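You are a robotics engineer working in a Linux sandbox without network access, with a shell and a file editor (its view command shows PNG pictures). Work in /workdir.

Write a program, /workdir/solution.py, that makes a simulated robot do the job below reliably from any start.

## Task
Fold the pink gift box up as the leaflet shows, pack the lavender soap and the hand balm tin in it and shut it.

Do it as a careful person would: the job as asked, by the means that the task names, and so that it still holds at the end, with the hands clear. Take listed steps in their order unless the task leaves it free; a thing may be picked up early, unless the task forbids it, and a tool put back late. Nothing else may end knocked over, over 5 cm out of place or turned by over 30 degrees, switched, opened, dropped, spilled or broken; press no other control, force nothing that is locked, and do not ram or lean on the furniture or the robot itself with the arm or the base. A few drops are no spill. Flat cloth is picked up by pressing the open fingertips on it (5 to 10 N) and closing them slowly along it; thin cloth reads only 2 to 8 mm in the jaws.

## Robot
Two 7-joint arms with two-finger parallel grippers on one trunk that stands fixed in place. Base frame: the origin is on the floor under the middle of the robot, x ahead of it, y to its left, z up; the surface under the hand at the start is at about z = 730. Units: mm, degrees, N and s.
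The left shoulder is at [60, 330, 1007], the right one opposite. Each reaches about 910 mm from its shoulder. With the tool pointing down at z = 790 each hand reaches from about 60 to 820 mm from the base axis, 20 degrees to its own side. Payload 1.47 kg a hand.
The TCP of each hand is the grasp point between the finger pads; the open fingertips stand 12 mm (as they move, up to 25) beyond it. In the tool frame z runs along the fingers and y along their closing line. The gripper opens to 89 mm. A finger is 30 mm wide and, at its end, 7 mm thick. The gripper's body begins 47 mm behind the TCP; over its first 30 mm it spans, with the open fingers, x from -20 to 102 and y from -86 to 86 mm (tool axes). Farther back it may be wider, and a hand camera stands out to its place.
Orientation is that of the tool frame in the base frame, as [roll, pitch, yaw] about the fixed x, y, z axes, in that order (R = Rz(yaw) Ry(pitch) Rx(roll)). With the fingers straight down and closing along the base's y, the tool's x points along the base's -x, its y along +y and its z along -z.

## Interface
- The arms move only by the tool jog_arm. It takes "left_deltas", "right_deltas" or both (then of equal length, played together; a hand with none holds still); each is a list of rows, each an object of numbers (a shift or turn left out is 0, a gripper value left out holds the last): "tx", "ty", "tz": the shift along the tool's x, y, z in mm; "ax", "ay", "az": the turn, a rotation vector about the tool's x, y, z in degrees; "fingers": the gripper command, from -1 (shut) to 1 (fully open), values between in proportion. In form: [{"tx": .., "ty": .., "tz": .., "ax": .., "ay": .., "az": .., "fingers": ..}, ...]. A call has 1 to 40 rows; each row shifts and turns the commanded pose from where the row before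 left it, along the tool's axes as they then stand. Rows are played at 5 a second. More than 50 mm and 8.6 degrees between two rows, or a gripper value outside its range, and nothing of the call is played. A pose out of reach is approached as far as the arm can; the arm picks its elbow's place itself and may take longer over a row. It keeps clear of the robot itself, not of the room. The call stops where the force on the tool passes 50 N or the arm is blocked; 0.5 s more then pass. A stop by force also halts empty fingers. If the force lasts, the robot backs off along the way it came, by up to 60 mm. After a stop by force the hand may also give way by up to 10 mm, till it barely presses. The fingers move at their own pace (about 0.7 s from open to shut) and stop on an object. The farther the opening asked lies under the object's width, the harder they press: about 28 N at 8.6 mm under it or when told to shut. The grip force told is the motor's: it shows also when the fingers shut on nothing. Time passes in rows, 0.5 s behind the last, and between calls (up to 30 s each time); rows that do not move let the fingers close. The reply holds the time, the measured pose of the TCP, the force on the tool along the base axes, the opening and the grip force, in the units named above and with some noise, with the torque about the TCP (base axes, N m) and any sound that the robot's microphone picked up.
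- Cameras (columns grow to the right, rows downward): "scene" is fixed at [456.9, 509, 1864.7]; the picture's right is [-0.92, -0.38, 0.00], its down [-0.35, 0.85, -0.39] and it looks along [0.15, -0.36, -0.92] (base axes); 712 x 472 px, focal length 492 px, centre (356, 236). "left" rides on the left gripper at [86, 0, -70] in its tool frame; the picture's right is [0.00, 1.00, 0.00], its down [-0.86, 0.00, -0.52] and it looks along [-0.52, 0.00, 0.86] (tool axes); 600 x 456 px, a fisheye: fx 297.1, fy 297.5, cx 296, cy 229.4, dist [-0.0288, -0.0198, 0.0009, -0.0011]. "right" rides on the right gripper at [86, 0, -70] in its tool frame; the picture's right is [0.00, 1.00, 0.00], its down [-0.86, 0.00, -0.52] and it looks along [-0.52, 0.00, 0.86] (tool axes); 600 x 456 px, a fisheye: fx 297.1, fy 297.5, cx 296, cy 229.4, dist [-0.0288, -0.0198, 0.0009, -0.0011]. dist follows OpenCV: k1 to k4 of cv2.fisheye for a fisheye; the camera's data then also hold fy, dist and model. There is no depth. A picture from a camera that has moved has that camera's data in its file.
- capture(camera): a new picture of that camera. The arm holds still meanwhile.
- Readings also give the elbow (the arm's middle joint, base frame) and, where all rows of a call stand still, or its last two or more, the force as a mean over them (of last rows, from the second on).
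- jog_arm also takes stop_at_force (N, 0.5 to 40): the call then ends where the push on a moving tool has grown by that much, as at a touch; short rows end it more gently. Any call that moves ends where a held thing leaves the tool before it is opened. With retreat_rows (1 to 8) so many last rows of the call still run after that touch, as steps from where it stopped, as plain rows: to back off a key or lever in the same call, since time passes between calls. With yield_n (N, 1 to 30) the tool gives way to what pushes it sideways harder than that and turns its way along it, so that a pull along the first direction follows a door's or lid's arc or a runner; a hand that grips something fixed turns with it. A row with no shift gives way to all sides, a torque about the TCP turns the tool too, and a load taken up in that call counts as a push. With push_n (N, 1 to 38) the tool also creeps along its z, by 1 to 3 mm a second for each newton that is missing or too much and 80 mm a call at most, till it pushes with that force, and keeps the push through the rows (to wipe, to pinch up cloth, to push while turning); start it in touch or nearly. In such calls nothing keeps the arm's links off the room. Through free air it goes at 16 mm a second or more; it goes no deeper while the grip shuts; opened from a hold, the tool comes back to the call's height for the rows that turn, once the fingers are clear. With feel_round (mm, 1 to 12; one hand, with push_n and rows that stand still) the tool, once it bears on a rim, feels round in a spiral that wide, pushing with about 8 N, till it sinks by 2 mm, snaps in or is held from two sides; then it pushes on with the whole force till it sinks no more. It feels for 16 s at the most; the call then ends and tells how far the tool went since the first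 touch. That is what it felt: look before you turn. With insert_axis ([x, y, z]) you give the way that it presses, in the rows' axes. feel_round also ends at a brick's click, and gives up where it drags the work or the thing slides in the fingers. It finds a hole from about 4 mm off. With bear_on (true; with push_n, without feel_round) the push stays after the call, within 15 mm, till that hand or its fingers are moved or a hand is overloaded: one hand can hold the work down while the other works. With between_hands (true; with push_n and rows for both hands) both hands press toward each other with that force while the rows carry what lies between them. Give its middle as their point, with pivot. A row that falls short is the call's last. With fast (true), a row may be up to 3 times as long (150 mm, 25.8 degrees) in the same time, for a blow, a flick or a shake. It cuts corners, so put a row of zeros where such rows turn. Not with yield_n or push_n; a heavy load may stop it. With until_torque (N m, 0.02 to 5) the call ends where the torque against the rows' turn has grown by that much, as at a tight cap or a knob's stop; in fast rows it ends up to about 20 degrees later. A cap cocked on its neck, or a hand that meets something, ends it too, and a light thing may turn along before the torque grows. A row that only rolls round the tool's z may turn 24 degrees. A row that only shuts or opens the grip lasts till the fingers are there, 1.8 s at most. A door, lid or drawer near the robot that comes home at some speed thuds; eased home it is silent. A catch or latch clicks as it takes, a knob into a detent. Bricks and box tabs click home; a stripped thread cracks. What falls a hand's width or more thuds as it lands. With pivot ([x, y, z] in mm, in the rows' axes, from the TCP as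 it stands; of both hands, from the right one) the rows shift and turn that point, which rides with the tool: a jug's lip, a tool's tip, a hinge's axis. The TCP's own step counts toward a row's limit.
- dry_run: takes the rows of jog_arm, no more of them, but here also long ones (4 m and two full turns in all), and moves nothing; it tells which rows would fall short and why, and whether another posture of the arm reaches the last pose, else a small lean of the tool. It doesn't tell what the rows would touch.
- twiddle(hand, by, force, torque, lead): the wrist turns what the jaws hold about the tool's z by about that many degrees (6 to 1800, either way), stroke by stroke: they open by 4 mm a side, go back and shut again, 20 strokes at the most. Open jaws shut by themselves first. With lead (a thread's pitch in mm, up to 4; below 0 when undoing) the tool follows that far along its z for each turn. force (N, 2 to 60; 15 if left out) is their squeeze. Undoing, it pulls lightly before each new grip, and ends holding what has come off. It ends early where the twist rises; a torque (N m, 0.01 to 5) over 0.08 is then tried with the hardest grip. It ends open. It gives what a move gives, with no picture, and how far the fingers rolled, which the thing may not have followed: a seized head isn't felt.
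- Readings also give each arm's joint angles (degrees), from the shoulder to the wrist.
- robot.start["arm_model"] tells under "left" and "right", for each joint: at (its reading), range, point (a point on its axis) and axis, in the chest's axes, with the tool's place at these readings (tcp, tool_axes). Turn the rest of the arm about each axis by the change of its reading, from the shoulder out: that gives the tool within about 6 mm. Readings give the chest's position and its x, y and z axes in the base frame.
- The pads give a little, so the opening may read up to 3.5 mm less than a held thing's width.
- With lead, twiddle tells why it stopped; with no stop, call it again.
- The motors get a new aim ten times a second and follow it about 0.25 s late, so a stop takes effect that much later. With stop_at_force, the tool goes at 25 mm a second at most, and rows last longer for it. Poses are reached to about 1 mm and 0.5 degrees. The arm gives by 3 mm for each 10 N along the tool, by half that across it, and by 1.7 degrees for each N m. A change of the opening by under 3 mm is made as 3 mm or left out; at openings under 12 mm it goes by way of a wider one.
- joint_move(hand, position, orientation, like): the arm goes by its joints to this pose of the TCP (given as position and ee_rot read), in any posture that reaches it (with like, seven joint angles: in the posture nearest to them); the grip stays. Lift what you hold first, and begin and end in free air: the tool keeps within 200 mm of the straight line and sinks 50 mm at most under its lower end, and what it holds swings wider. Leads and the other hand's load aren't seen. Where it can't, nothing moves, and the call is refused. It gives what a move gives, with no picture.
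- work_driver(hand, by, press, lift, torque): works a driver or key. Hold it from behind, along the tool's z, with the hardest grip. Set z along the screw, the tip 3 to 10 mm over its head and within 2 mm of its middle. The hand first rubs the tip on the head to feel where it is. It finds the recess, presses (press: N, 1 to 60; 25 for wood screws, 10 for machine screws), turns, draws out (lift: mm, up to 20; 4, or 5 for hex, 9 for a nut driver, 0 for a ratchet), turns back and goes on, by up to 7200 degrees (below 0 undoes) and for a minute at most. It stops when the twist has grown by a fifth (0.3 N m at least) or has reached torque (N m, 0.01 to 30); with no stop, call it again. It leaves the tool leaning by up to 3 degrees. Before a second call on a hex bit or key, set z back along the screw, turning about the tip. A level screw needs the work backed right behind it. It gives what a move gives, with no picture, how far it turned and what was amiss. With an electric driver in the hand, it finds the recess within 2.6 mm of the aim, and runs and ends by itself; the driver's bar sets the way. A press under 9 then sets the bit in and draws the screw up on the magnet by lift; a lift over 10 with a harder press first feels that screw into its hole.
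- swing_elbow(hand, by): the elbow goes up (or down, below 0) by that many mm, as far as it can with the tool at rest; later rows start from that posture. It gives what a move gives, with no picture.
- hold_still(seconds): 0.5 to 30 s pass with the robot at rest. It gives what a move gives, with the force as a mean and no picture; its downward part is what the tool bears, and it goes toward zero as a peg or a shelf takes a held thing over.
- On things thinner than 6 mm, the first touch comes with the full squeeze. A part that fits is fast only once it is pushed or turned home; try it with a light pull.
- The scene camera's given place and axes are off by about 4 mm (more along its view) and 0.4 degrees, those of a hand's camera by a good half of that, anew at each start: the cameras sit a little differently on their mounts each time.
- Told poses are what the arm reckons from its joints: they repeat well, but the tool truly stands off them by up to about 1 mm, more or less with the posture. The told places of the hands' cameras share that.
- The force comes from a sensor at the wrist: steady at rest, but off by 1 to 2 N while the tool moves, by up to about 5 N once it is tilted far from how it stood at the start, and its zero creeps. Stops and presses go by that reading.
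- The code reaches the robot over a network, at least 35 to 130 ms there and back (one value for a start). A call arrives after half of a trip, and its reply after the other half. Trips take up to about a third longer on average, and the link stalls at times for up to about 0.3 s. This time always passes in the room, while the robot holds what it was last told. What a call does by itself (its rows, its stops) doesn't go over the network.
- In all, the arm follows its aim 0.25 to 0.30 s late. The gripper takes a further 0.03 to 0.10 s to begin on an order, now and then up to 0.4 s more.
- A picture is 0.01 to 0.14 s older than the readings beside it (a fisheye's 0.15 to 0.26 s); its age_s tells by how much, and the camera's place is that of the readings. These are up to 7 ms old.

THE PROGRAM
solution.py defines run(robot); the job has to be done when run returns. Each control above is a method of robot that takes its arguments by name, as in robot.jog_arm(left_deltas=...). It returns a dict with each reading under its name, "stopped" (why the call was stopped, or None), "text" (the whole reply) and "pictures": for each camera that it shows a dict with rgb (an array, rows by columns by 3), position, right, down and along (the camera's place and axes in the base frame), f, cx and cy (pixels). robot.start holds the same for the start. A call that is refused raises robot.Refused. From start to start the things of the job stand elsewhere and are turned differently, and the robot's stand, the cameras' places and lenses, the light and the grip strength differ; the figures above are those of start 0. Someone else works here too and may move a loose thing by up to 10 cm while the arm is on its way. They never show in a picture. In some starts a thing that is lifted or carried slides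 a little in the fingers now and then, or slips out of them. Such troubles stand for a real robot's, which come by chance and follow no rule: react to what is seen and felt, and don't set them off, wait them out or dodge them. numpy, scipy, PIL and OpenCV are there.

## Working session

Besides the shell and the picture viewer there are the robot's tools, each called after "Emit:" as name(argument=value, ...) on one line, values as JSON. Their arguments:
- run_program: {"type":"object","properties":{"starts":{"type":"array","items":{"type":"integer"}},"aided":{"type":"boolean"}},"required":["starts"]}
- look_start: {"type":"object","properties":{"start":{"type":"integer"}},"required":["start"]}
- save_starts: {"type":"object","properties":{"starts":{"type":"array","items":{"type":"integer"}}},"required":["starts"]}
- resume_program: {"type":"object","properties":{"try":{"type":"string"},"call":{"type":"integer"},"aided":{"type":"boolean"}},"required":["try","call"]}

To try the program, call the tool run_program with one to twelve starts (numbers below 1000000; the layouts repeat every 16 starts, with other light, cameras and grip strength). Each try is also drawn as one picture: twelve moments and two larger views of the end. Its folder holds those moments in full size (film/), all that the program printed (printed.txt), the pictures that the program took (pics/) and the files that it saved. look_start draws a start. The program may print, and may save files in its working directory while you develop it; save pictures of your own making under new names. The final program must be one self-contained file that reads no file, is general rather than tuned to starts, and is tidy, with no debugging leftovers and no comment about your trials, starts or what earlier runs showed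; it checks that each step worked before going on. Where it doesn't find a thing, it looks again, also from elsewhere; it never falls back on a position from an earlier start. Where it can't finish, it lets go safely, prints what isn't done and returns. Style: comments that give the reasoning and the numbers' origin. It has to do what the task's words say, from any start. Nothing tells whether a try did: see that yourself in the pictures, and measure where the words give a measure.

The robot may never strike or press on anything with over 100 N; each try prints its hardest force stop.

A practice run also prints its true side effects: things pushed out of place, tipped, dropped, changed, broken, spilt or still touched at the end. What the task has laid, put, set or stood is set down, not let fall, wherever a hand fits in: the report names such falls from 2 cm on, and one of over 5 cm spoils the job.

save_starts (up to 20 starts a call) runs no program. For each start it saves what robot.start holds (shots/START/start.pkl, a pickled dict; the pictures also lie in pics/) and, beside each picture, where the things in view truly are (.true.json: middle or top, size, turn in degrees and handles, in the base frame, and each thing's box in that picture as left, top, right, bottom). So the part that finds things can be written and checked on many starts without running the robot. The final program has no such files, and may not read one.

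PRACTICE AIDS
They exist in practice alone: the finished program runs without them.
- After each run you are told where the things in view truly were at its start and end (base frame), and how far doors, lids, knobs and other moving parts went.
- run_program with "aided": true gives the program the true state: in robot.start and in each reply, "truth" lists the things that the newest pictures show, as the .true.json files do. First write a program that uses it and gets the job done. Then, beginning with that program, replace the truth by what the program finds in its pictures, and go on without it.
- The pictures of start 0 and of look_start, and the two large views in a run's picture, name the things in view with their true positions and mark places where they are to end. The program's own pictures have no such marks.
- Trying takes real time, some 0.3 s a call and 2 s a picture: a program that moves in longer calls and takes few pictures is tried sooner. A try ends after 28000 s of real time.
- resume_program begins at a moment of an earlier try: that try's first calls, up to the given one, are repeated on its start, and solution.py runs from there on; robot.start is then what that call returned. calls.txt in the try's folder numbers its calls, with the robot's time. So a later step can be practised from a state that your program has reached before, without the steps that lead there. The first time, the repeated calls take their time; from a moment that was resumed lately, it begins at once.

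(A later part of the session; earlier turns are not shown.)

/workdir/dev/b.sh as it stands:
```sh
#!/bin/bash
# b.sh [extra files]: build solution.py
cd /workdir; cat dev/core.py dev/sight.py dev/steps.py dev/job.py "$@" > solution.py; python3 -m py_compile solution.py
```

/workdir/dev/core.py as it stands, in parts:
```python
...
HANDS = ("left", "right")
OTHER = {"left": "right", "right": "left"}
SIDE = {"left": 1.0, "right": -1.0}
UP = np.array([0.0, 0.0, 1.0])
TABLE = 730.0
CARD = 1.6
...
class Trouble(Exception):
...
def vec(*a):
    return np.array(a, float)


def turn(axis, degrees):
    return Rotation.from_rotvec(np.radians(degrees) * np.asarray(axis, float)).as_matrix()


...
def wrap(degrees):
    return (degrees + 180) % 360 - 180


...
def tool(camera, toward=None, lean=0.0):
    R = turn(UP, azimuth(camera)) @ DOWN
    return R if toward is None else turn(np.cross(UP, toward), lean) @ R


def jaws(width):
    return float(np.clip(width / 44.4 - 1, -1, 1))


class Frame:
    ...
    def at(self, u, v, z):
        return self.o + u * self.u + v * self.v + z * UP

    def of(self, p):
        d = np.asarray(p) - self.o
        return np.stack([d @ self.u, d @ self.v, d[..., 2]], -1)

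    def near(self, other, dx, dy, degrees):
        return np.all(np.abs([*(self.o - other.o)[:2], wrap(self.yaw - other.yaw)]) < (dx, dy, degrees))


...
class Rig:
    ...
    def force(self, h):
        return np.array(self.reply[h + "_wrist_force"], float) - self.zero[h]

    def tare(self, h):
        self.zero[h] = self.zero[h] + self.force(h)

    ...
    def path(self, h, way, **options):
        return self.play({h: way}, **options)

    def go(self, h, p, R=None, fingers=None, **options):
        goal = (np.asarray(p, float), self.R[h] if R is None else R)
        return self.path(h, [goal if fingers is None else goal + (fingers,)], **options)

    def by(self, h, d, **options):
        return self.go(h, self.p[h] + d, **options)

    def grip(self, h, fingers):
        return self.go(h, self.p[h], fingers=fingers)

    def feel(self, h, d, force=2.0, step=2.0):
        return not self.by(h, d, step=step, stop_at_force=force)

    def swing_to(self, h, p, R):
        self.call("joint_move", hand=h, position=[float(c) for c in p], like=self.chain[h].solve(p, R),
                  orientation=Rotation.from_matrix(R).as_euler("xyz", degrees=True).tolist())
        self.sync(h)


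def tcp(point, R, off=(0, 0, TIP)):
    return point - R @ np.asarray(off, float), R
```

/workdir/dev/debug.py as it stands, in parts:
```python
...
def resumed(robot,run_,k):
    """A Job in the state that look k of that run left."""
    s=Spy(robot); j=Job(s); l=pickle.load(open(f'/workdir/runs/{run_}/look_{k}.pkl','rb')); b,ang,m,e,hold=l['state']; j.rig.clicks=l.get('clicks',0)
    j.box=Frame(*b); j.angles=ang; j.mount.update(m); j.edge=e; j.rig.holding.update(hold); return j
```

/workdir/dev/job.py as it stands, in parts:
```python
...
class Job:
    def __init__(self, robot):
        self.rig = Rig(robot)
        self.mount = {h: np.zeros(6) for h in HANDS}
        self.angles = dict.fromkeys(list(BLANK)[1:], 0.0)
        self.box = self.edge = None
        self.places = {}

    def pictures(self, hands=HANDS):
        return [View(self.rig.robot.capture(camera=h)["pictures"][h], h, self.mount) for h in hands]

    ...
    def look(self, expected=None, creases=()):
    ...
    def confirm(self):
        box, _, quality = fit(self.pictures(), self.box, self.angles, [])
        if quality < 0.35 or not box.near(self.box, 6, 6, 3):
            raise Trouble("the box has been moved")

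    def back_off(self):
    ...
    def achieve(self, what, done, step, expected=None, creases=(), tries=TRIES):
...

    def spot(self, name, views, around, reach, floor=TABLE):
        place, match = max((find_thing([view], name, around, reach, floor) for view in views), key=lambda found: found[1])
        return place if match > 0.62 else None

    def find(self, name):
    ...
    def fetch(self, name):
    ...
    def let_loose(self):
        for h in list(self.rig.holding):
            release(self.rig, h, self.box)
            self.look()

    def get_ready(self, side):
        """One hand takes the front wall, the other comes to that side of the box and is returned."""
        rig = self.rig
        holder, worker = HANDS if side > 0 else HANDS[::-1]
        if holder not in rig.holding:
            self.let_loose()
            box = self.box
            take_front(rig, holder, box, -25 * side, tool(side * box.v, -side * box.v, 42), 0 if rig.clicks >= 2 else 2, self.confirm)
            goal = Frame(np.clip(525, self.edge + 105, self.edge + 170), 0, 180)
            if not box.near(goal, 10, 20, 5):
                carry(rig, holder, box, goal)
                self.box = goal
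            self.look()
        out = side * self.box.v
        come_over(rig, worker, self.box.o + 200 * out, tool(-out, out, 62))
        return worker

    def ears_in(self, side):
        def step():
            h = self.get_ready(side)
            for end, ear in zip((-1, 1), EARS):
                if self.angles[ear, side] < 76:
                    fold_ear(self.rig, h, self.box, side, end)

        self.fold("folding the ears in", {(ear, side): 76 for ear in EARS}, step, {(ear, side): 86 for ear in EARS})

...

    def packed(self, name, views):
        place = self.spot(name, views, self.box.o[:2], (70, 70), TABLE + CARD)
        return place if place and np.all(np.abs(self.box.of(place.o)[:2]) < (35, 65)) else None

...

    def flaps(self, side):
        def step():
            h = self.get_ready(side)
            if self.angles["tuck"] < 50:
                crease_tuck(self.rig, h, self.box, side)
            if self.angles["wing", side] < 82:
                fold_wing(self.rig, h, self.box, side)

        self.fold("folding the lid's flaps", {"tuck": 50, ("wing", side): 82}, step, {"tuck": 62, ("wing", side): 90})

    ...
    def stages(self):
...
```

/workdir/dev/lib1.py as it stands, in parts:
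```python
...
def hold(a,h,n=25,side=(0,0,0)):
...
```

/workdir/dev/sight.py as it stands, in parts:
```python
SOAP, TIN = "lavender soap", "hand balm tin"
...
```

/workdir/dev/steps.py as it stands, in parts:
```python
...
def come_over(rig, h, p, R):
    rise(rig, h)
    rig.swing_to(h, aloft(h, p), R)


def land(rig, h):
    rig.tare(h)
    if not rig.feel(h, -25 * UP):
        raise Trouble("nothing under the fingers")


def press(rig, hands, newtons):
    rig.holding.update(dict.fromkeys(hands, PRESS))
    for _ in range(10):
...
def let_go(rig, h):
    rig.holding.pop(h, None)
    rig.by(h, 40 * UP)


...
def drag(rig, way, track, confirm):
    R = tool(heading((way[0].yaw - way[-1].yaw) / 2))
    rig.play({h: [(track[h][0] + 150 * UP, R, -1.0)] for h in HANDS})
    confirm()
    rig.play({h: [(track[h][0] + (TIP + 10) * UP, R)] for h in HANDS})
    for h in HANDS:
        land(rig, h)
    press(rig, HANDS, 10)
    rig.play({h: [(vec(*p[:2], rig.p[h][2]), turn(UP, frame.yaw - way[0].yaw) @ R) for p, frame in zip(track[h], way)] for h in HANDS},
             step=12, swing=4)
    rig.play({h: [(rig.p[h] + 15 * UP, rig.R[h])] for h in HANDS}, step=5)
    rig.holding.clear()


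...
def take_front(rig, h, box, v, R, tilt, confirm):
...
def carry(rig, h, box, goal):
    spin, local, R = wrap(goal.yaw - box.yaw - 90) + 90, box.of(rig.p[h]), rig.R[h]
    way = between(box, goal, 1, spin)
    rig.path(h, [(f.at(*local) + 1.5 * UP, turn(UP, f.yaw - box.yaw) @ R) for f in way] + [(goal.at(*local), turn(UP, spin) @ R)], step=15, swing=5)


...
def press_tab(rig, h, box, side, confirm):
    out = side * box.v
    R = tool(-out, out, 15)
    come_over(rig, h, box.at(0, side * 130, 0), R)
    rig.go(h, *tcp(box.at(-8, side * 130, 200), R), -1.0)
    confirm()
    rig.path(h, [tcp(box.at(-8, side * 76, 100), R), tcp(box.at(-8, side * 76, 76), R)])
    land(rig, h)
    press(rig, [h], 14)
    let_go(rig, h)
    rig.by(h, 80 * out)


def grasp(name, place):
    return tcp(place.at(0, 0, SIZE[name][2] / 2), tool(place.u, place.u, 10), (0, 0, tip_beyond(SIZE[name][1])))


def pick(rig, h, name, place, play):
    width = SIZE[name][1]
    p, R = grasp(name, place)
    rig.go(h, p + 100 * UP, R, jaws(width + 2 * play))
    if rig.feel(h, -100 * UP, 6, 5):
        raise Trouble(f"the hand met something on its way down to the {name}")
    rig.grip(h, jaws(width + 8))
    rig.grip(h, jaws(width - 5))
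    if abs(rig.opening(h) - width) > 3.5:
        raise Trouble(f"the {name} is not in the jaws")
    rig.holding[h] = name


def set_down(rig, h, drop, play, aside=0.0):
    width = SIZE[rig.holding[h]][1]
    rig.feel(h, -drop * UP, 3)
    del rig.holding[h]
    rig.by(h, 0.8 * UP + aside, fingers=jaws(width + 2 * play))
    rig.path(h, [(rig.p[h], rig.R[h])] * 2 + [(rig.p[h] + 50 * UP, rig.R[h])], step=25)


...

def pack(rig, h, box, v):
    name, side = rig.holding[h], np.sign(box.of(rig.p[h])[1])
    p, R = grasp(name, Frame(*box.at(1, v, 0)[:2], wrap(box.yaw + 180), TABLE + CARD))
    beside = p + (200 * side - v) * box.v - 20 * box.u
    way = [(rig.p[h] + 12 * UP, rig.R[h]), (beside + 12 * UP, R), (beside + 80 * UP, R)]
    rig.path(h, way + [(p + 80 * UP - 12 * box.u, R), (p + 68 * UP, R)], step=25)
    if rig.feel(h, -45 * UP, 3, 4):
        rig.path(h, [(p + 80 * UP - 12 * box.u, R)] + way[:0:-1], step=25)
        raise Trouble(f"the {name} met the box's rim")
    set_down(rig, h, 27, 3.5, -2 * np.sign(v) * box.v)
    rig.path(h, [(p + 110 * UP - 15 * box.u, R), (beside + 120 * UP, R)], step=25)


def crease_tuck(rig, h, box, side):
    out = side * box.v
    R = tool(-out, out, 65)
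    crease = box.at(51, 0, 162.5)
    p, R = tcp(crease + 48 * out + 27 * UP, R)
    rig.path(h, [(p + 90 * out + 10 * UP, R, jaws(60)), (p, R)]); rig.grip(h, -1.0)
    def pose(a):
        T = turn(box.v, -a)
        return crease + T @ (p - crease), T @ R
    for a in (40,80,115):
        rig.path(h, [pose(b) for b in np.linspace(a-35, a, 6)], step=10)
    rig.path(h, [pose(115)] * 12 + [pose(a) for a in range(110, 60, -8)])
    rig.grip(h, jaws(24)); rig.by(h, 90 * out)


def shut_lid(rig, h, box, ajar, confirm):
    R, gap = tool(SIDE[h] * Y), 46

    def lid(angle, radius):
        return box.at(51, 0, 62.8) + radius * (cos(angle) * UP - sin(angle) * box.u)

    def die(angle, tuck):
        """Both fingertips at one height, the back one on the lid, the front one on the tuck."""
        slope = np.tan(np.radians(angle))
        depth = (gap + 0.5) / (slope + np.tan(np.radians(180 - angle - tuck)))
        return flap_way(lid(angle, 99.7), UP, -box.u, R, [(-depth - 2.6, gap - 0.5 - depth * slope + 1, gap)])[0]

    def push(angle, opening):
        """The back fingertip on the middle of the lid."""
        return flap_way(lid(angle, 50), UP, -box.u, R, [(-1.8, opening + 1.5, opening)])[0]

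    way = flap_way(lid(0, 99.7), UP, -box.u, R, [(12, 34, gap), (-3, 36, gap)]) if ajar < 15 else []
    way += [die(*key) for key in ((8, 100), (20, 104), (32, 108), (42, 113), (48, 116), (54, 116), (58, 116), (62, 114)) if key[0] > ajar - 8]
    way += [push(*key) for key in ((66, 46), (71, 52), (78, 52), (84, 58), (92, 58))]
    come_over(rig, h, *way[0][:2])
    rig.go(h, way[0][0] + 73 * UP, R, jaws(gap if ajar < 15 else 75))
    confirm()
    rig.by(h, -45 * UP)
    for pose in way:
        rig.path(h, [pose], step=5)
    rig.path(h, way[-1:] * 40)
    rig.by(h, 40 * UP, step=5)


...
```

```bash
cd /workdir; python3 - <<'E'
def sub(f,a,b):
    s=open(f).read(); assert s.count(a)==1,(f,a,s.count(a)); open(f,'w').write(s.replace(a,b))
f='dev/core.py'
sub(f,'''    def swing_to(self''','''    def ease(self, h, p, force=6.0):
        if self.feel(h, p - self.p[h], force, 5):
            raise Trouble(f"the {h} hand met something on its way")

    def swing_to(self''')
f='dev/steps.py'
sub(f,'''    confirm()
    rig.go(h, p)
''','''    confirm()
    rig.ease(h, p)
''')
sub(f,'''    rig.path(h, [tcp(box.at(-8, side * 76, 100), R), tcp(box.at(-8, side * 76, 76), R)])
''','''    rig.ease(h, tcp(box.at(-8, side * 76, 76), R)[0])
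''')
sub(f,'''    if rig.feel(h, -100 * UP, 6, 5):
        raise Trouble(f"the hand met something on its way down to the {name}")
''','''    rig.ease(h, p)
''')
sub(f,'''    rig.by(h, -45 * UP)
    for pose in way:
        rig.path(h, [pose], step=5)
''','''    rig.tare(h)
    rig.ease(h, way[0][0])
    for pose in way:
        rig.path(h, [pose], step=5)
        if np.linalg.norm(rig.force(h)) > 12:
            raise Trouble("the lid is jammed")
''')
sub(f,'''def crease_tuck(''','''def nudge(rig, h, box, place, v, spin):
    top = place.o + 20 * UP
    R = tool(-box.u, -box.u, 10)
    p, R = tcp(top + 10 * UP, turn(UP, -spin / 2) @ R)
    come_over(rig, h, p - 40 * box.u, R)
    rig.go(h, p + 120 * UP - 30 * box.u, R, -1.0)
    rig.ease(h, p + 50 * UP)
    rig.ease(h, p)
    land(rig, h)
    press(rig, [h], 4)
    end, _ = tcp(box.at(1, v, 0), turn(UP, spin) @ R)
    rig.go(h, vec(*end[:2], rig.p[h][2]), turn(UP, spin) @ R, step=4, swing=3)
    let_go(rig, h)
    rig.path(h, [(rig.p[h] + 20 * UP, rig.R[h]), (rig.p[h] + 90 * UP - 30 * box.u, rig.R[h])])


def crease_tuck(''')
f='dev/job.py'
s=open(f).read()
a=s.index('    def get_ready'); b=s.index('    def ears_in')
s=s[:a]+'''    def hold(self, h, goal):
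        rig, box, side = self.rig, self.box, SIDE[h]
        take_front(rig, h, box, -25 * side, tool(side * box.v, -side * box.v, 42), 0 if rig.clicks >= 2 else 2, self.confirm)
        if not box.near(goal, 10, 20, 5):
            carry(rig, h, box, goal)
            self.box = goal

    def get_ready(self, side):
        """One hand takes the front wall, the other comes to that side of the box and is returned."""
        holder, worker = HANDS if side > 0 else HANDS[::-1]
        if holder not in self.rig.holding:
            self.let_loose()
            self.hold(holder, Frame(np.clip(525, self.edge + 105, self.edge + 170), 0, 180))
            self.look()
        out = side * self.box.v
        come_over(self.rig, worker, self.box.o + 200 * out, tool(-out, out, 62))
        return worker

'''+s[b:]
a=s.index('    def packed'); b=s.index('    def flaps')
s=s[:a]+'''    def packed(self, name):
        place = self.spot(name, self.pictures(), self.box.o[:2], (70, 70), TABLE + CARD, 0.2)
        return place if place and np.all(np.abs(self.box.of(place.o)[:2]) < (50, 80)) else None

    def make_way(self, place):
        v = self.box.of(place.o)[1]
        if abs(v) < 175:
            self.hold("left" if v > 0 else "right", Frame(*self.box.at(0, v - 200 * np.sign(v), 0)[:2], 180))
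            self.let_loose()

    def put_in(self, name, v):
        def step():
            self.places[name] = self.places.get(name) or self.find(name)
            self.make_way(self.places[name])
            pack(self.rig, self.fetch(name), self.box, v)

        self.achieve(f"packing the {name}", lambda: self.packed(name), step, tries=5)

'''+s[b:]
s=s.replace('''reach, floor=TABLE):''','''reach, floor=TABLE, least=0.62):''').replace("match > 0.62","match > least")
s=s.replace("< 76:","< 80:").replace("(ear, side): 76","(ear, side): 80")
open(f,'w').write(s)
E
grep -n "pick:707\|SEE look 3[3-9]\|SEE lav" runs/052_start21/spy.txt | cut -c1-120; grep -h -B14 "be-=78" runs/052*/spy.txt | cut -c1-170
cat > dev/m1.py <<'E'
def drop(j,h,vd,du=0):
    rig,box=j.rig,j.box; name=rig.holding[h]; side=np.sign(box.of(rig.p[h])[1])
    p,R=grasp(name,Frame(*box.at(-14+du,vd,0)[:2],wrap(box.yaw+180),TABLE+CARD)); b=p+(200*side-vd)*box.v
    rig.path(h,[(rig.p[h]+12*UP,rig.R[h]),(b+12*UP,R),(b+80*UP,R),(p+80*UP,R)],step=25)
    del rig.holding[h]; rig.grip(h,jaws(60)); j.back_off(); j.look()
    print('dropped',name,vd,j.rig.robot.pos[name],j.box.of(j.rig.robot.pos[name][:3]))
def run(robot):
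    j=resumed(robot,'052_start21',LOOK); rig=j.rig; rig.holding['left']=SOAP
    drop(j,'left',-54)
    pl=j.packed(SOAP); print(j.box.of(pl.o),pl.yaw)
    nudge(rig,'left',j.box,pl,-27,wrap(2*(j.box.yaw-pl.yaw))/2); j.look()
    pl=j.packed(SOAP); print(j.box.of(pl.o),pl.yaw,j.box.o)
    h=j.fetch(TIN); drop(j,h,92)
    j.put_in(TIN,30)
E
```

```text
15:  SEE lavender soap (array([600., 406.]), 6) [601.0, 408.0, 739.0]
20:  SEE lavender soap (array([601., 408.]), 6) [601.0, 408.0, 739.0]
24:19 36.2 pick:707 fetch l[607 408 763] F[0 0 0] o46.1   
30:  SEE lavender soap (array([516., 451.]), 0) [520.0, 450.0, 739.0]
44:36 59.4 pick:707 fetch r[ 565 -247  763] F[0 0 0] o44.9   
322:  SEE look 33 [524.3   0.9 179.8] err [ 0.3  0.9 -0.2] q=0.89
340:  SEE look 35 [523.5   0.1 179.3] err [ 0.5  1.1 -0.4] q=0.88
343:  SEE lavender soap None [520.0, 450.0, 739.0]
347:  SEE lavender soap (array([518., 451.]), 0) [520.0, 450.0, 739.0]
351:312 480.3 pick:707 fetch l[522 450 763] F[0 0 0] o46.1   
362:  SEE look 38 [524.   -0.5 179.3] err [ 1.   0.5 -0.4] q=0.93
365:  SEE lavender soap (array([525. ,  24.5]), 0) [525.0, 27.0, 741.0]
376:333 513.7 pick:707 fetch r[ 604 -450  763] F[-1  1  2] o44.9   
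156 249.8 fold_ear:665 achieve l[609 133 760] F[0 1 0] o0.0   
157 253.6 fold_ear:666 achieve l[548 117 760] F[1 1 0] o0.0    fe-=62
158 256.4 fold_ear:667 achieve l[567  89 767] F[-1  1  0] o24.0    fe-=140
159 260.0 fold_ear:668 achieve l[570  90 767] F[-1  0 -1] o15.2    fe-=151
160 263.4 fold_ear:669 achieve l[564 177 767] F[0 0 0] o36.3    fe-=85
161 265.4 fold_ear:665 achieve l[438 133 759] F[0 0 0] o0.0   
162 269.2 fold_ear:666 achieve l[498 118 759] F[-1  1 -1] o0.0    be-=65 back=90
163 272.0 fold_ear:667 achieve l[484  93 770] F[-1  6  4] o25.3 r[575 -46 781] F[ 1 -5 -1] o2.0    pink[523  -5 731  90   0] be-=121 back=92
164 275.6 fold_ear:668 achieve l[480  92 770] F[-1  4  4] o16.7 r[576 -46 781] F[ 1 -5  0] o2.0    be-=136
165 279.0 fold_ear:669 achieve l[485 177 770] F[0 0 0] o36.3 r[574 -42 782] F[0 0 0] o2.0    pink[521  -1 731  90   0] be-=76 back=88
166 281.0 rise:479 stand_by l[ 484  177 1010] F[ 0  0 -1] o36.3   
167 284.2 stand_by:486 watch l[ 512  137 1050] F[0 0 0] o36.3   
168 284.2 watch:855 look   
169 284.2 watch:855 look   
  SEE look 21 [522.   -0.3 179.8] err [0.8 0.3 0. ] q=0.91 fe-=90/85 be-=78/76
```

```bash
cd /workdir && sed -i 's/LOOK/37/' dev/m1.py && dev/b.sh dev/debug.py dev/m1.py
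```

```text
(no output)
```

Emit:
resume_program(try="052_start21", call=312, aided=true)

```text
start 21: the program ran to its end; ended at 601 s after 84 calls; force stops 0; side effects: gift soap was dropped, not set down; lavender soap was let fall 8 cm into its place; picture: runs/053_start21/film.png
truly, at the start (base frame, mm): pink gift box middle [568.0, 11.0, 731.0], turned -86.0 degrees; lavender soap middle [601.0, 408.0, 739.0], turned 7.0 degrees; pink gift box inside top [572.0, 11.0, 732.0], turned -86.0 degrees; hand balm tin middle [562.0, -248.0, 739.0], turned -109.0 degrees; pink gift box right front ear middle [496.0, -100.0, 731.0], turned to -0.0 degrees (shut 90.0, open 0.0); pink gift box right wall top middle [579.0, -139.0, 731.0], turned to -0.0 degrees (shut 90.0, open 0.0); pink gift box right inner wall middle [581.0, -172.0, 731.0], turned to -0.0 degrees (shut 90.0, open 0.0); pink gift box right outer wall middle [577.0, -106.0, 731.0], turned to -0.0 degrees (shut 90.0, open 0.0); pink gift box front wall middle [487.0, 5.0, 731.0], turned to 0.0 degrees (shut 90.0, open 0.0); pink gift box right back ear middle [656.0, -89.0, 731.0], turned to 0.0 degrees (shut 90.0, open 0.0); pink gift box left front ear middle [481.0, 111.0, 731.0], turned to -0.0 degrees (shut 90.0, open 0.0); pink gift box left inner wall middle [556.0, 193.0, 731.0], turned to -0.0 degrees (shut 90.0, open 0.0); pink gift box left wall top middle [558.0, 161.0, 731.0], turned to -0.0 degrees (shut 90.0, open 0.0); pink gift box left outer wall middle [560.0, 128.0, 731.0], turned to -0.0 degrees (shut 90.0, open 0.0); pink gift box back wall middle [650.0, 16.0, 731.0], turned to -0.0 degrees (shut 90.0, open 0.0); pink gift box right lid wing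 middle [739.0, -78.0, 731.0], turned to 0.0 degrees (shut 90.0, open 0.0)
truly, at the end (base frame, mm): pink gift box middle [522.0, 56.0, 731.0], turned 90.0 degrees; lavender soap middle [520.0, 87.0, 741.0], turned -3.0 degrees; pink gift box inside top [518.0, 56.0, 732.0], turned 90.0 degrees; hand balm tin middle [522.0, 27.0, 741.0], turned 109.0 degrees; pink gift box tuck flap middle [469.0, 56.0, 921.0], turned to 1.1 degrees (shut 90.0, open 0.0); pink gift box left lid wing middle [470.0, -45.0, 844.0], turned to 0.2 degrees (shut 90.0, open 0.0); pink gift box right lid wing middle [469.0, 156.0, 844.0], turned to 0.5 degrees (shut 90.0, open 0.0); pink gift box lid middle [469.0, 56.0, 843.0], turned to -0.2 degrees (shut 90.0, open 0.0); pink gift box right wall top middle [521.0, 140.0, 793.0], turned to 88.1 degrees (shut 90.0, open 0.0); pink gift box left wall top middle [522.0, -28.0, 793.0], turned to 88.1 degrees (shut 90.0, open 0.0); pink gift box left outer wall middle [522.0, -30.0, 762.0], turned to 89.6 degrees (shut 90.0, open 0.0); pink gift box left inner wall middle [522.0, -25.0, 763.0], turned to 91.2 degrees (shut 90.0, open 0.0); pink gift box right outer wall middle [521.0, 142.0, 762.0], turned to 89.6 degrees (shut 90.0, open 0.0); pink gift box right inner wall middle [521.0, 137.0, 763.0], turned to 91.3 degrees (shut 90.0, open 0.0); pink gift box back wall middle [470.0, 56.0, 762.0], turned to 89.4 degrees (shut 90.0, open 0.0); pink gift box front wall middle [573.0, 56.0, 762.0], turned to 89.9 degrees (shut 90.0, open 0.0)
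truly, parts that move: pink gift box right front ear turns from 90 (shut) to 0 (open) degrees: -0 at the start, -26.7 to 149.3 on the way, 89.5 at the end; pink gift box right wall top turns from 90 (shut) to 0 (open) degrees: -0 at the start, -0.3 to 100.1 on the way, 88.1 at the end; pink gift box right inner wall turns from 90 (shut) to 0 (open) degrees: -0 at the start, -0 to 104 on the way, 91.3 at the end; pink gift box right outer wall turns from 90 (shut) to 0 (open) degrees: -0 at the start, -0.2 to 90.4 on the way, 89.6 at the end; pink gift box front wall turns from 90 (shut) to 0 (open) degrees: 0 at the start, 0 to 148.9 on the way, 89.9 at the end; pink gift box right back ear turns from 90 (shut) to 0 (open) degrees: 0 at the start, -23 to 154.2 on the way, 89.4 at the end; pink gift box left front ear turns from 90 (shut) to 0 (open) degrees: -0 at the start, -26.7 to 149.1 on the way, 89.5 at the end; pink gift box left inner wall turns from 90 (shut) to 0 (open) degrees: -0 at the start, -0 to 95.7 on the way, 91.2 at the end
dropped lavender soap -54 [531.  49. 741.  -6.   0.] [-10.1 -40.2  11. ]
[-11.6 -39.6   1.6] -6
[  1.9 -27.1   1.6] 0 [523.1   7.8 730. ]
dropped hand balm tin 92 [ 548. -144.  739.  110.  180.] [-18.5 153.2   9. ]
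  MOVED lavender soap [521.  37. 741.  -2.   0.]->[520.  85. 742.  -5.   0.] call 58 ['carry:612', 'hold'] tcp dist 67->88
```

```bash
cd /workdir; python3 - <<'E'
def sub(f,a,b):
    s=open(f).read(); assert s.count(a)==1,(f,a,s.count(a)); open(f,'w').write(s.replace(a,b))
f='dev/steps.py'
s=open(f).read()
a=s.index('def pack('); b=s.index('def crease_tuck')
s=s[:a]+'''def berth(box, v):
    return Frame(*box.at(1, v, 0)[:2], wrap(box.yaw + 180), TABLE + CARD)


def pack(rig, h, box, v):
    name, side = rig.holding[h], np.sign(box.of(rig.p[h])[1])
    p, R = grasp(name, berth(box, v))
    beside = p + (200 * side - v) * box.v - 20 * box.u
    way = [(rig.p[h] + 12 * UP, rig.R[h]), (beside + 12 * UP, R), (beside + 80 * UP, R)]
    rig.path(h, way + [(p + 80 * UP - 12 * box.u, R), (p + 68 * UP, R)], step=25)
    if rig.feel(h, -45 * UP, 3, 4):
        rig.path(h, [(p + 80 * UP - 12 * box.u, R)] + way[:0:-1], step=25)
        raise Trouble(f"the {name} met the box's rim")
    set_down(rig, h, 27, 3.5, -2 * np.sign(v) * box.v)
    leave_box(rig, h, box)


def enter_box(rig, h, box, p, R, fingers):
    come_over(rig, h, p - 40 * box.u, R)
    rig.go(h, p + 130 * UP - 30 * box.u, R, fingers)


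def leave_box(rig, h, box):
    p, R = vec(*rig.p[h][:2], TABLE + 145) - 15 * box.u, rig.R[h]
    rig.path(h, [(p, R), (p - 170 * SIDE[h] * box.v - 5 * box.u + 10 * UP, R)], step=25)


def nudge(rig, h, box, place, goal):
    spin = wrap(2 * (goal.yaw - place.yaw)) / 2
    R, end = (turn(UP, np.clip(share * spin, -15, 15)) @ tool(-box.u, -box.u, 10) for share in (-0.5, 0.5))
    p, _ = tcp(place.o + 30 * UP, R)
    enter_box(rig, h, box, p, R, -1.0)
    rig.ease(h, p + 50 * UP)
    rig.ease(h, p)
    land(rig, h)
    press(rig, [h], 4)
    rig.go(h, vec(*tcp(goal.o, end)[0][:2], rig.p[h][2]), end, step=4, swing=3)
    let_go(rig, h)
    leave_box(rig, h, box)


def lay_again(rig, h, box, name, place, v):
    enter_box(rig, h, box, *grasp(name, place), jaws(60))
    pick(rig, h, name, place, 7)
    p, R = grasp(name, berth(box, v))
    rig.path(h, [(rig.p[h] + 15 * UP, rig.R[h]), (p + 15 * UP, R)], step=8)
    set_down(rig, h, 19, 3.5, -2 * np.sign(v) * box.v)
    leave_box(rig, h, box)


'''+s[b:]
open(f,'w').write(s)
f='dev/job.py'
sub(f,'''            pack(self.rig, self.fetch(name), self.box, v)

        self.achieve(f"packing the {name}", lambda: self.packed(name), step, tries=5)
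''','''            pack(self.rig, self.fetch(name), self.box, v)
            self.laid.add(name)

        self.achieve(f"packing the {name}", lambda: self.packed(name), step, tries=5)
        try:
            self.achieve(f"laying the {name} straight", lambda: name in self.laid, lambda: self.lay_straight(name, v), tries=7)
        except Trouble as trouble:
            print(f"{trouble}: it stays in the box as it fell")

    def lay_straight(self, name, v):
        rig, box, h = self.rig, self.box, "right" if v > 0 else "left"
        place, other = self.packed(name), self.packed(SOAP if name == TIN else TIN)
        free, aside = berth(box, 20 * np.sign(v)), berth(box, -47 * np.sign(v))
        if not place:
            raise Trouble(f"the {name} is not to be seen in the box")
        if other and not other.near(aside, 8, 6, 12):
            nudge(rig, OTHER[h], box, other, aside)
        elif not place.near(free, 8, 4, 12):
            nudge(rig, h, box, place, free)
        else:
            lay_again(rig, h, box, name, place, v)
            self.laid.add(name)
''')
sub(f,"self.places = {}\n","self.places, self.laid = {}, set()\n")
s=open('dev/m1.py').read()
s=s[:s.index('def run(')]+'''def run(robot):
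    global pack
    j=resumed(robot,'052_start21',37); rig=j.rig; rig.holding['left']=SOAP
    drop(j,'left',-72); j.put_in(SOAP,-27)
    drop(j,j.fetch(TIN),66); j.put_in(TIN,30)
    for _,st in j.stages()[9:]: st()
'''
open('dev/m1.py','w').write(s)
E
dev/b.sh dev/debug.py dev/m1.py
```

```text
(no output)
```

Emit:
resume_program(try="052_start21", call=312, aided=true)

```text
start 21: the program ran to its end; ended at 779 s after 203 calls; force stops 0; side effects: gift tin was dropped, not set down; lavender soap was let fall 5 cm into its place; hand balm tin was let fall 8 cm into its place; picture: runs/054_start21/film.png
truly, at the start (base frame, mm): pink gift box middle [568.0, 11.0, 731.0], turned -86.0 degrees; lavender soap middle [601.0, 408.0, 739.0], turned 7.0 degrees; pink gift box inside top [572.0, 11.0, 732.0], turned -86.0 degrees; hand balm tin middle [562.0, -248.0, 739.0], turned -109.0 degrees; pink gift box right front ear middle [496.0, -100.0, 731.0], turned to -0.0 degrees (shut 90.0, open 0.0); pink gift box right wall top middle [579.0, -139.0, 731.0], turned to -0.0 degrees (shut 90.0, open 0.0); pink gift box right inner wall middle [581.0, -172.0, 731.0], turned to -0.0 degrees (shut 90.0, open 0.0); pink gift box right outer wall middle [577.0, -106.0, 731.0], turned to -0.0 degrees (shut 90.0, open 0.0); pink gift box front wall middle [487.0, 5.0, 731.0], turned to 0.0 degrees (shut 90.0, open 0.0); pink gift box right back ear middle [656.0, -89.0, 731.0], turned to 0.0 degrees (shut 90.0, open 0.0); pink gift box left front ear middle [481.0, 111.0, 731.0], turned to -0.0 degrees (shut 90.0, open 0.0); pink gift box left inner wall middle [556.0, 193.0, 731.0], turned to -0.0 degrees (shut 90.0, open 0.0); pink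 gift box left wall top middle [558.0, 161.0, 731.0], turned to -0.0 degrees (shut 90.0, open 0.0); pink gift box left outer wall middle [560.0, 128.0, 731.0], turned to -0.0 degrees (shut 90.0, open 0.0); pink gift box back wall middle [650.0, 16.0, 731.0], turned to -0.0 degrees (shut 90.0, open 0.0); pink gift box right lid wing middle [739.0, -78.0, 731.0], turned to 0.0 degrees (shut 90.0, open 0.0)
truly, at the end (base frame, mm): pink gift box right wall top middle [529.0, 82.0, 793.0], turned to 88.3 degrees (shut 90.0, open 0.0); pink gift box left wall top middle [528.0, -86.0, 793.0], turned to 88.1 degrees (shut 90.0, open 0.0); pink gift box right outer wall middle [529.0, 84.0, 762.0], turned to 89.6 degrees (shut 90.0, open 0.0); pink gift box left outer wall middle [528.0, -88.0, 762.0], turned to 89.6 degrees (shut 90.0, open 0.0); pink gift box right lid wing middle [528.0, 76.0, 768.0], turned to 89.1 degrees (shut 90.0, open 0.0); pink gift box right inner wall middle [529.0, 79.0, 763.0], turned to 91.0 degrees (shut 90.0, open 0.0); pink gift box left inner wall middle [528.0, -83.0, 763.0], turned to 91.2 degrees (shut 90.0, open 0.0); pink gift box lid middle [529.0, -2.0, 791.0], turned to 91.1 degrees (shut 90.0, open 0.0); pink gift box back wall middle [478.0, -2.0, 762.0], turned to 91.2 degrees (shut 90.0, open 0.0); pink gift box front wall middle [580.0, -2.0, 762.0], turned to 89.2 degrees (shut 90.0, open 0.0)
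truly, parts that move: pink gift box right front ear turns from 90 (shut) to 0 (open) degrees: -0 at the start, -0 to 89.5 on the way, 89.5 at the end; pink gift box right wall top turns from 90 (shut) to 0 (open) degrees: -0 at the start, -0 to 88.3 on the way, 88.3 at the end; pink gift box right inner wall turns from 90 (shut) to 0 (open) degrees: -0 at the start, -0 to 91.3 on the way, 91 at the end; pink gift box right outer wall turns from 90 (shut) to 0 (open) degrees: -0 at the start, -0 to 89.6 on the way, 89.6 at the end; pink gift box front wall turns from 90 (shut) to 0 (open) degrees: 0 at the start, 0 to 90.1 on the way, 89.2 at the end; pink gift box right back ear turns from 90 (shut) to 0 (open) degrees: 0 at the start, 0 to 89.5 on the way, 89.5 at the end; pink gift box left front ear turns from 90 (shut) to 0 (open) degrees: -0 at the start, -0 to 89.5 on the way, 89.5 at the end; pink gift box left inner wall turns from 90 (shut) to 0 (open) degrees: -0 at the start, -0 to 91.3 on the way, 91.2 at the end
dropped lavender soap -72 [535.  12. 741.   4. 180.] [-11.1 -12.4  11. ]
dropped hand balm tin 66 [539. -39. 741. 103. 180.] [-15.8  38.4  11. ]
```

```bash
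cd /workdir && awk '$1+0<=125' runs/054_start21/spy.txt | grep -v "watch:\|stand_by\|packed:\|rise:\|SEE look\|SEE conf\|come_over\|enter_box\|leave_box" | sed 's/stopped in row \([0-9]*\).\{40,58\}/STOP\1/' | cut -c1-150 | head -75
```

```text
0 480.3 resumed:1251 run    pink[523  -1 731  90   0] lave[520 451 740   0   0] hand[ 601 -449  739 -109    0] t+=88 o+=90 i+=91 back=89 front=89 t-=8
1 485.8 drop:1256 run l[542  72 844] F[ 0  0 -1] o46.1    lave[539  72 821  -1   0]
2 486.8 drop:1257 run l[542  72 844] F[0 0 0] o60.4    lave[535  12 741   4 180]
3 487.7 back_off:945 drop l[542  72 844] F[0 0 0] o70.4   
4 489.4 back_off:946 drop l[555  72 914] F[0 0 0] o70.4   
  SEE lavender soap (array([536.7,  11.8]), 3) [535.0, 12.0, 741.0]
  SEE lavender soap (array([536.7,  11.8]), 3) [535.0, 12.0, 741.0]
  SEE hand balm tin None [601.0, -449.0, 739.0]
17 501.4 ease:210 nudge l[540  12 835] F[0 0 0] o0.0   
18 504.0 ease:210 nudge l[541  13 786] F[0 0 0] o0.0   
19 506.0 land:500 nudge l[542  12 777] F[0 0 0] o0.0 STOP7
20 506.8 press:510 nudge   
21 507.5 press:510 nudge   
22 509.1 nudge:766 lay_straight l[528  19 777] F[1 0 3] o0.0    lave[521  19 741   0 180]
23 510.0 let_go:515 nudge l[526  20 814] F[0 0 0] o0.0   
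  SEE lavender soap (array([520.1,  19.3]), 0) [520.0, 19.0, 741.0]
  SEE hand balm tin None [601.0, -449.0, 739.0]
35 521.0 pick:707 lay_again l[524  18 865] F[0 0 0] o60.0   
36 525.5 ease:210 pick l[525  18 766] F[0 0 0] o60.0   
37 527.3 pick:709 lay_again l[525  18 765] F[0 0 0] o54.1   
38 529.0 pick:710 lay_again l[525  18 765] F[0 0 0] o46.1   
39 530.1 lay_again:775 lay_straight l[529  26 780] F[ 0  0 -1] o46.1    lave[524  26 756  -1 180]
40 532.7 set_down:718 lay_again l[529  25 765] F[0 0 0] o46.1 STOP10ve[524  26 741  -1 180]
41 534.0 set_down:720 lay_again l[528  23 766] F[0 0 0] o53.2   
42 535.3 set_down:721 lay_again l[528  23 815] F[ 0  0 -1] o53.2   
50 544.2 find:974 fetch   
51 544.2 find:974 fetch   
  SEE hand balm tin (array([ 600., -450.]), 0) [601.0, -449.0, 739.0]
53 548.6 fetch:986 run r[ 605 -449  873] F[0 0 0] o88.7   
54 548.6 fetch:987 run    be-=89
  SEE hand balm tin (array([ 599., -448.]), 0) [601.0, -449.0, 739.0]
55 549.6 pick:707 fetch r[ 604 -446  863] F[0 0 0] o71.6   
56 554.1 ease:210 pick r[ 605 -447  763] F[0 0 0] o71.6   
57 555.1 pick:709 fetch r[ 605 -447  763] F[0 0 0] o52.9   
58 556.8 pick:710 fetch r[ 606 -447  763] F[0 0 2] o44.9   
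59 561.6 drop:1256 run r[543 -67 843] F[ 0  0 -1] o44.9    hand[ 539  -67  819 -109    0]
60 562.5 drop:1257 run r[543 -67 843] F[0 0 0] o60.4    hand[539 -39 741 103 180]
61 563.5 back_off:945 drop r[543 -67 843] F[0 0 0] o70.4   
62 565.1 back_off:946 drop r[555 -66 912] F[ 0  0 -1] o70.4   
  SEE hand balm tin (array([538.7, -38.4]), 0) [539.0, -39.0, 741.0]
  SEE hand balm tin (array([538.7, -38.4]), 0) [539.0, -39.0, 741.0]
  SEE lavender soap (array([523.7,  24.6]), 0) [524.0, 26.0, 741.0]
76 577.9 ease:210 nudge l[528  24 836] F[0 0 0] o0.0   
77 580.5 ease:210 nudge l[528  24 786] F[0 0 0] o0.0   
78 582.5 land:500 nudge l[528  23 777] F[0 0 0] o0.0 STOP7
79 583.2 press:510 nudge   
80 585.0 nudge:766 lay_straight l[527  47 777] F[ 1 -1  2] o0.0    lave[523  48 741   0 180]
81 585.7 let_go:515 nudge l[526  47 814] F[ 0  0 -1] o0.0   
  SEE hand balm tin (array([538.7, -40.3]), 0) [539.0, -39.0, 741.0]
  SEE lavender soap (array([522.7,  44.7]), 0) [523.0, 49.0, 741.0]
93 599.7 ease:210 nudge r[542 -40 835] F[0 0 0] o0.0   
94 602.3 ease:210 nudge r[542 -41 785] F[0 0 0] o0.0   
95 604.2 land:500 nudge r[542 -41 776] F[0 0 0] o0.0 STOP7
96 605.0 press:510 nudge   
97 606.7 nudge:766 lay_straight r[530 -21 775] F[ 0 -1  4] o0.0    hand[528 -19 741 102 180]
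98 607.6 let_go:515 nudge r[529 -21 815] F[0 0 0] o0.0   
  SEE hand balm tin (array([527.5, -19.3]), 0) [528.0, -19.0, 741.0]
  SEE lavender soap (array([523.5,  44.7]), 0) [523.0, 49.0, 741.0]
110 620.2 pick:707 lay_again r[532 -19 864] F[0 0 0] o60.0   
111 624.8 ease:210 pick r[532 -19 764] F[0 0 0] o60.0   
112 625.8 pick:709 lay_again r[532 -19 764] F[0 0 0] o53.2   
113 626.9 pick:710 lay_again r[532 -19 764] F[0 0 0] o43.2   
114 628.3 lay_again:775 lay_straight r[527 -31 779] F[0 0 0] o43.2    hand[522 -31 756 102 180]
115 630.8 set_down:718 lay_again r[527 -30 763] F[0 0 0] o43.2 STOP10nd[522 -30 741 102 180]
116 631.5 set_down:720 lay_again r[527 -28 765] F[0 0 0] o52.4    pink[523  -3 731  89   0]
117 632.9 set_down:721 lay_again r[526 -28 813] F[0 0 0] o52.4   
124 643.5 take_front:600 hold r[ 572 -118  864] F[0 0 1] o52.4   
125 643.5 confirm:928 take_front   
```

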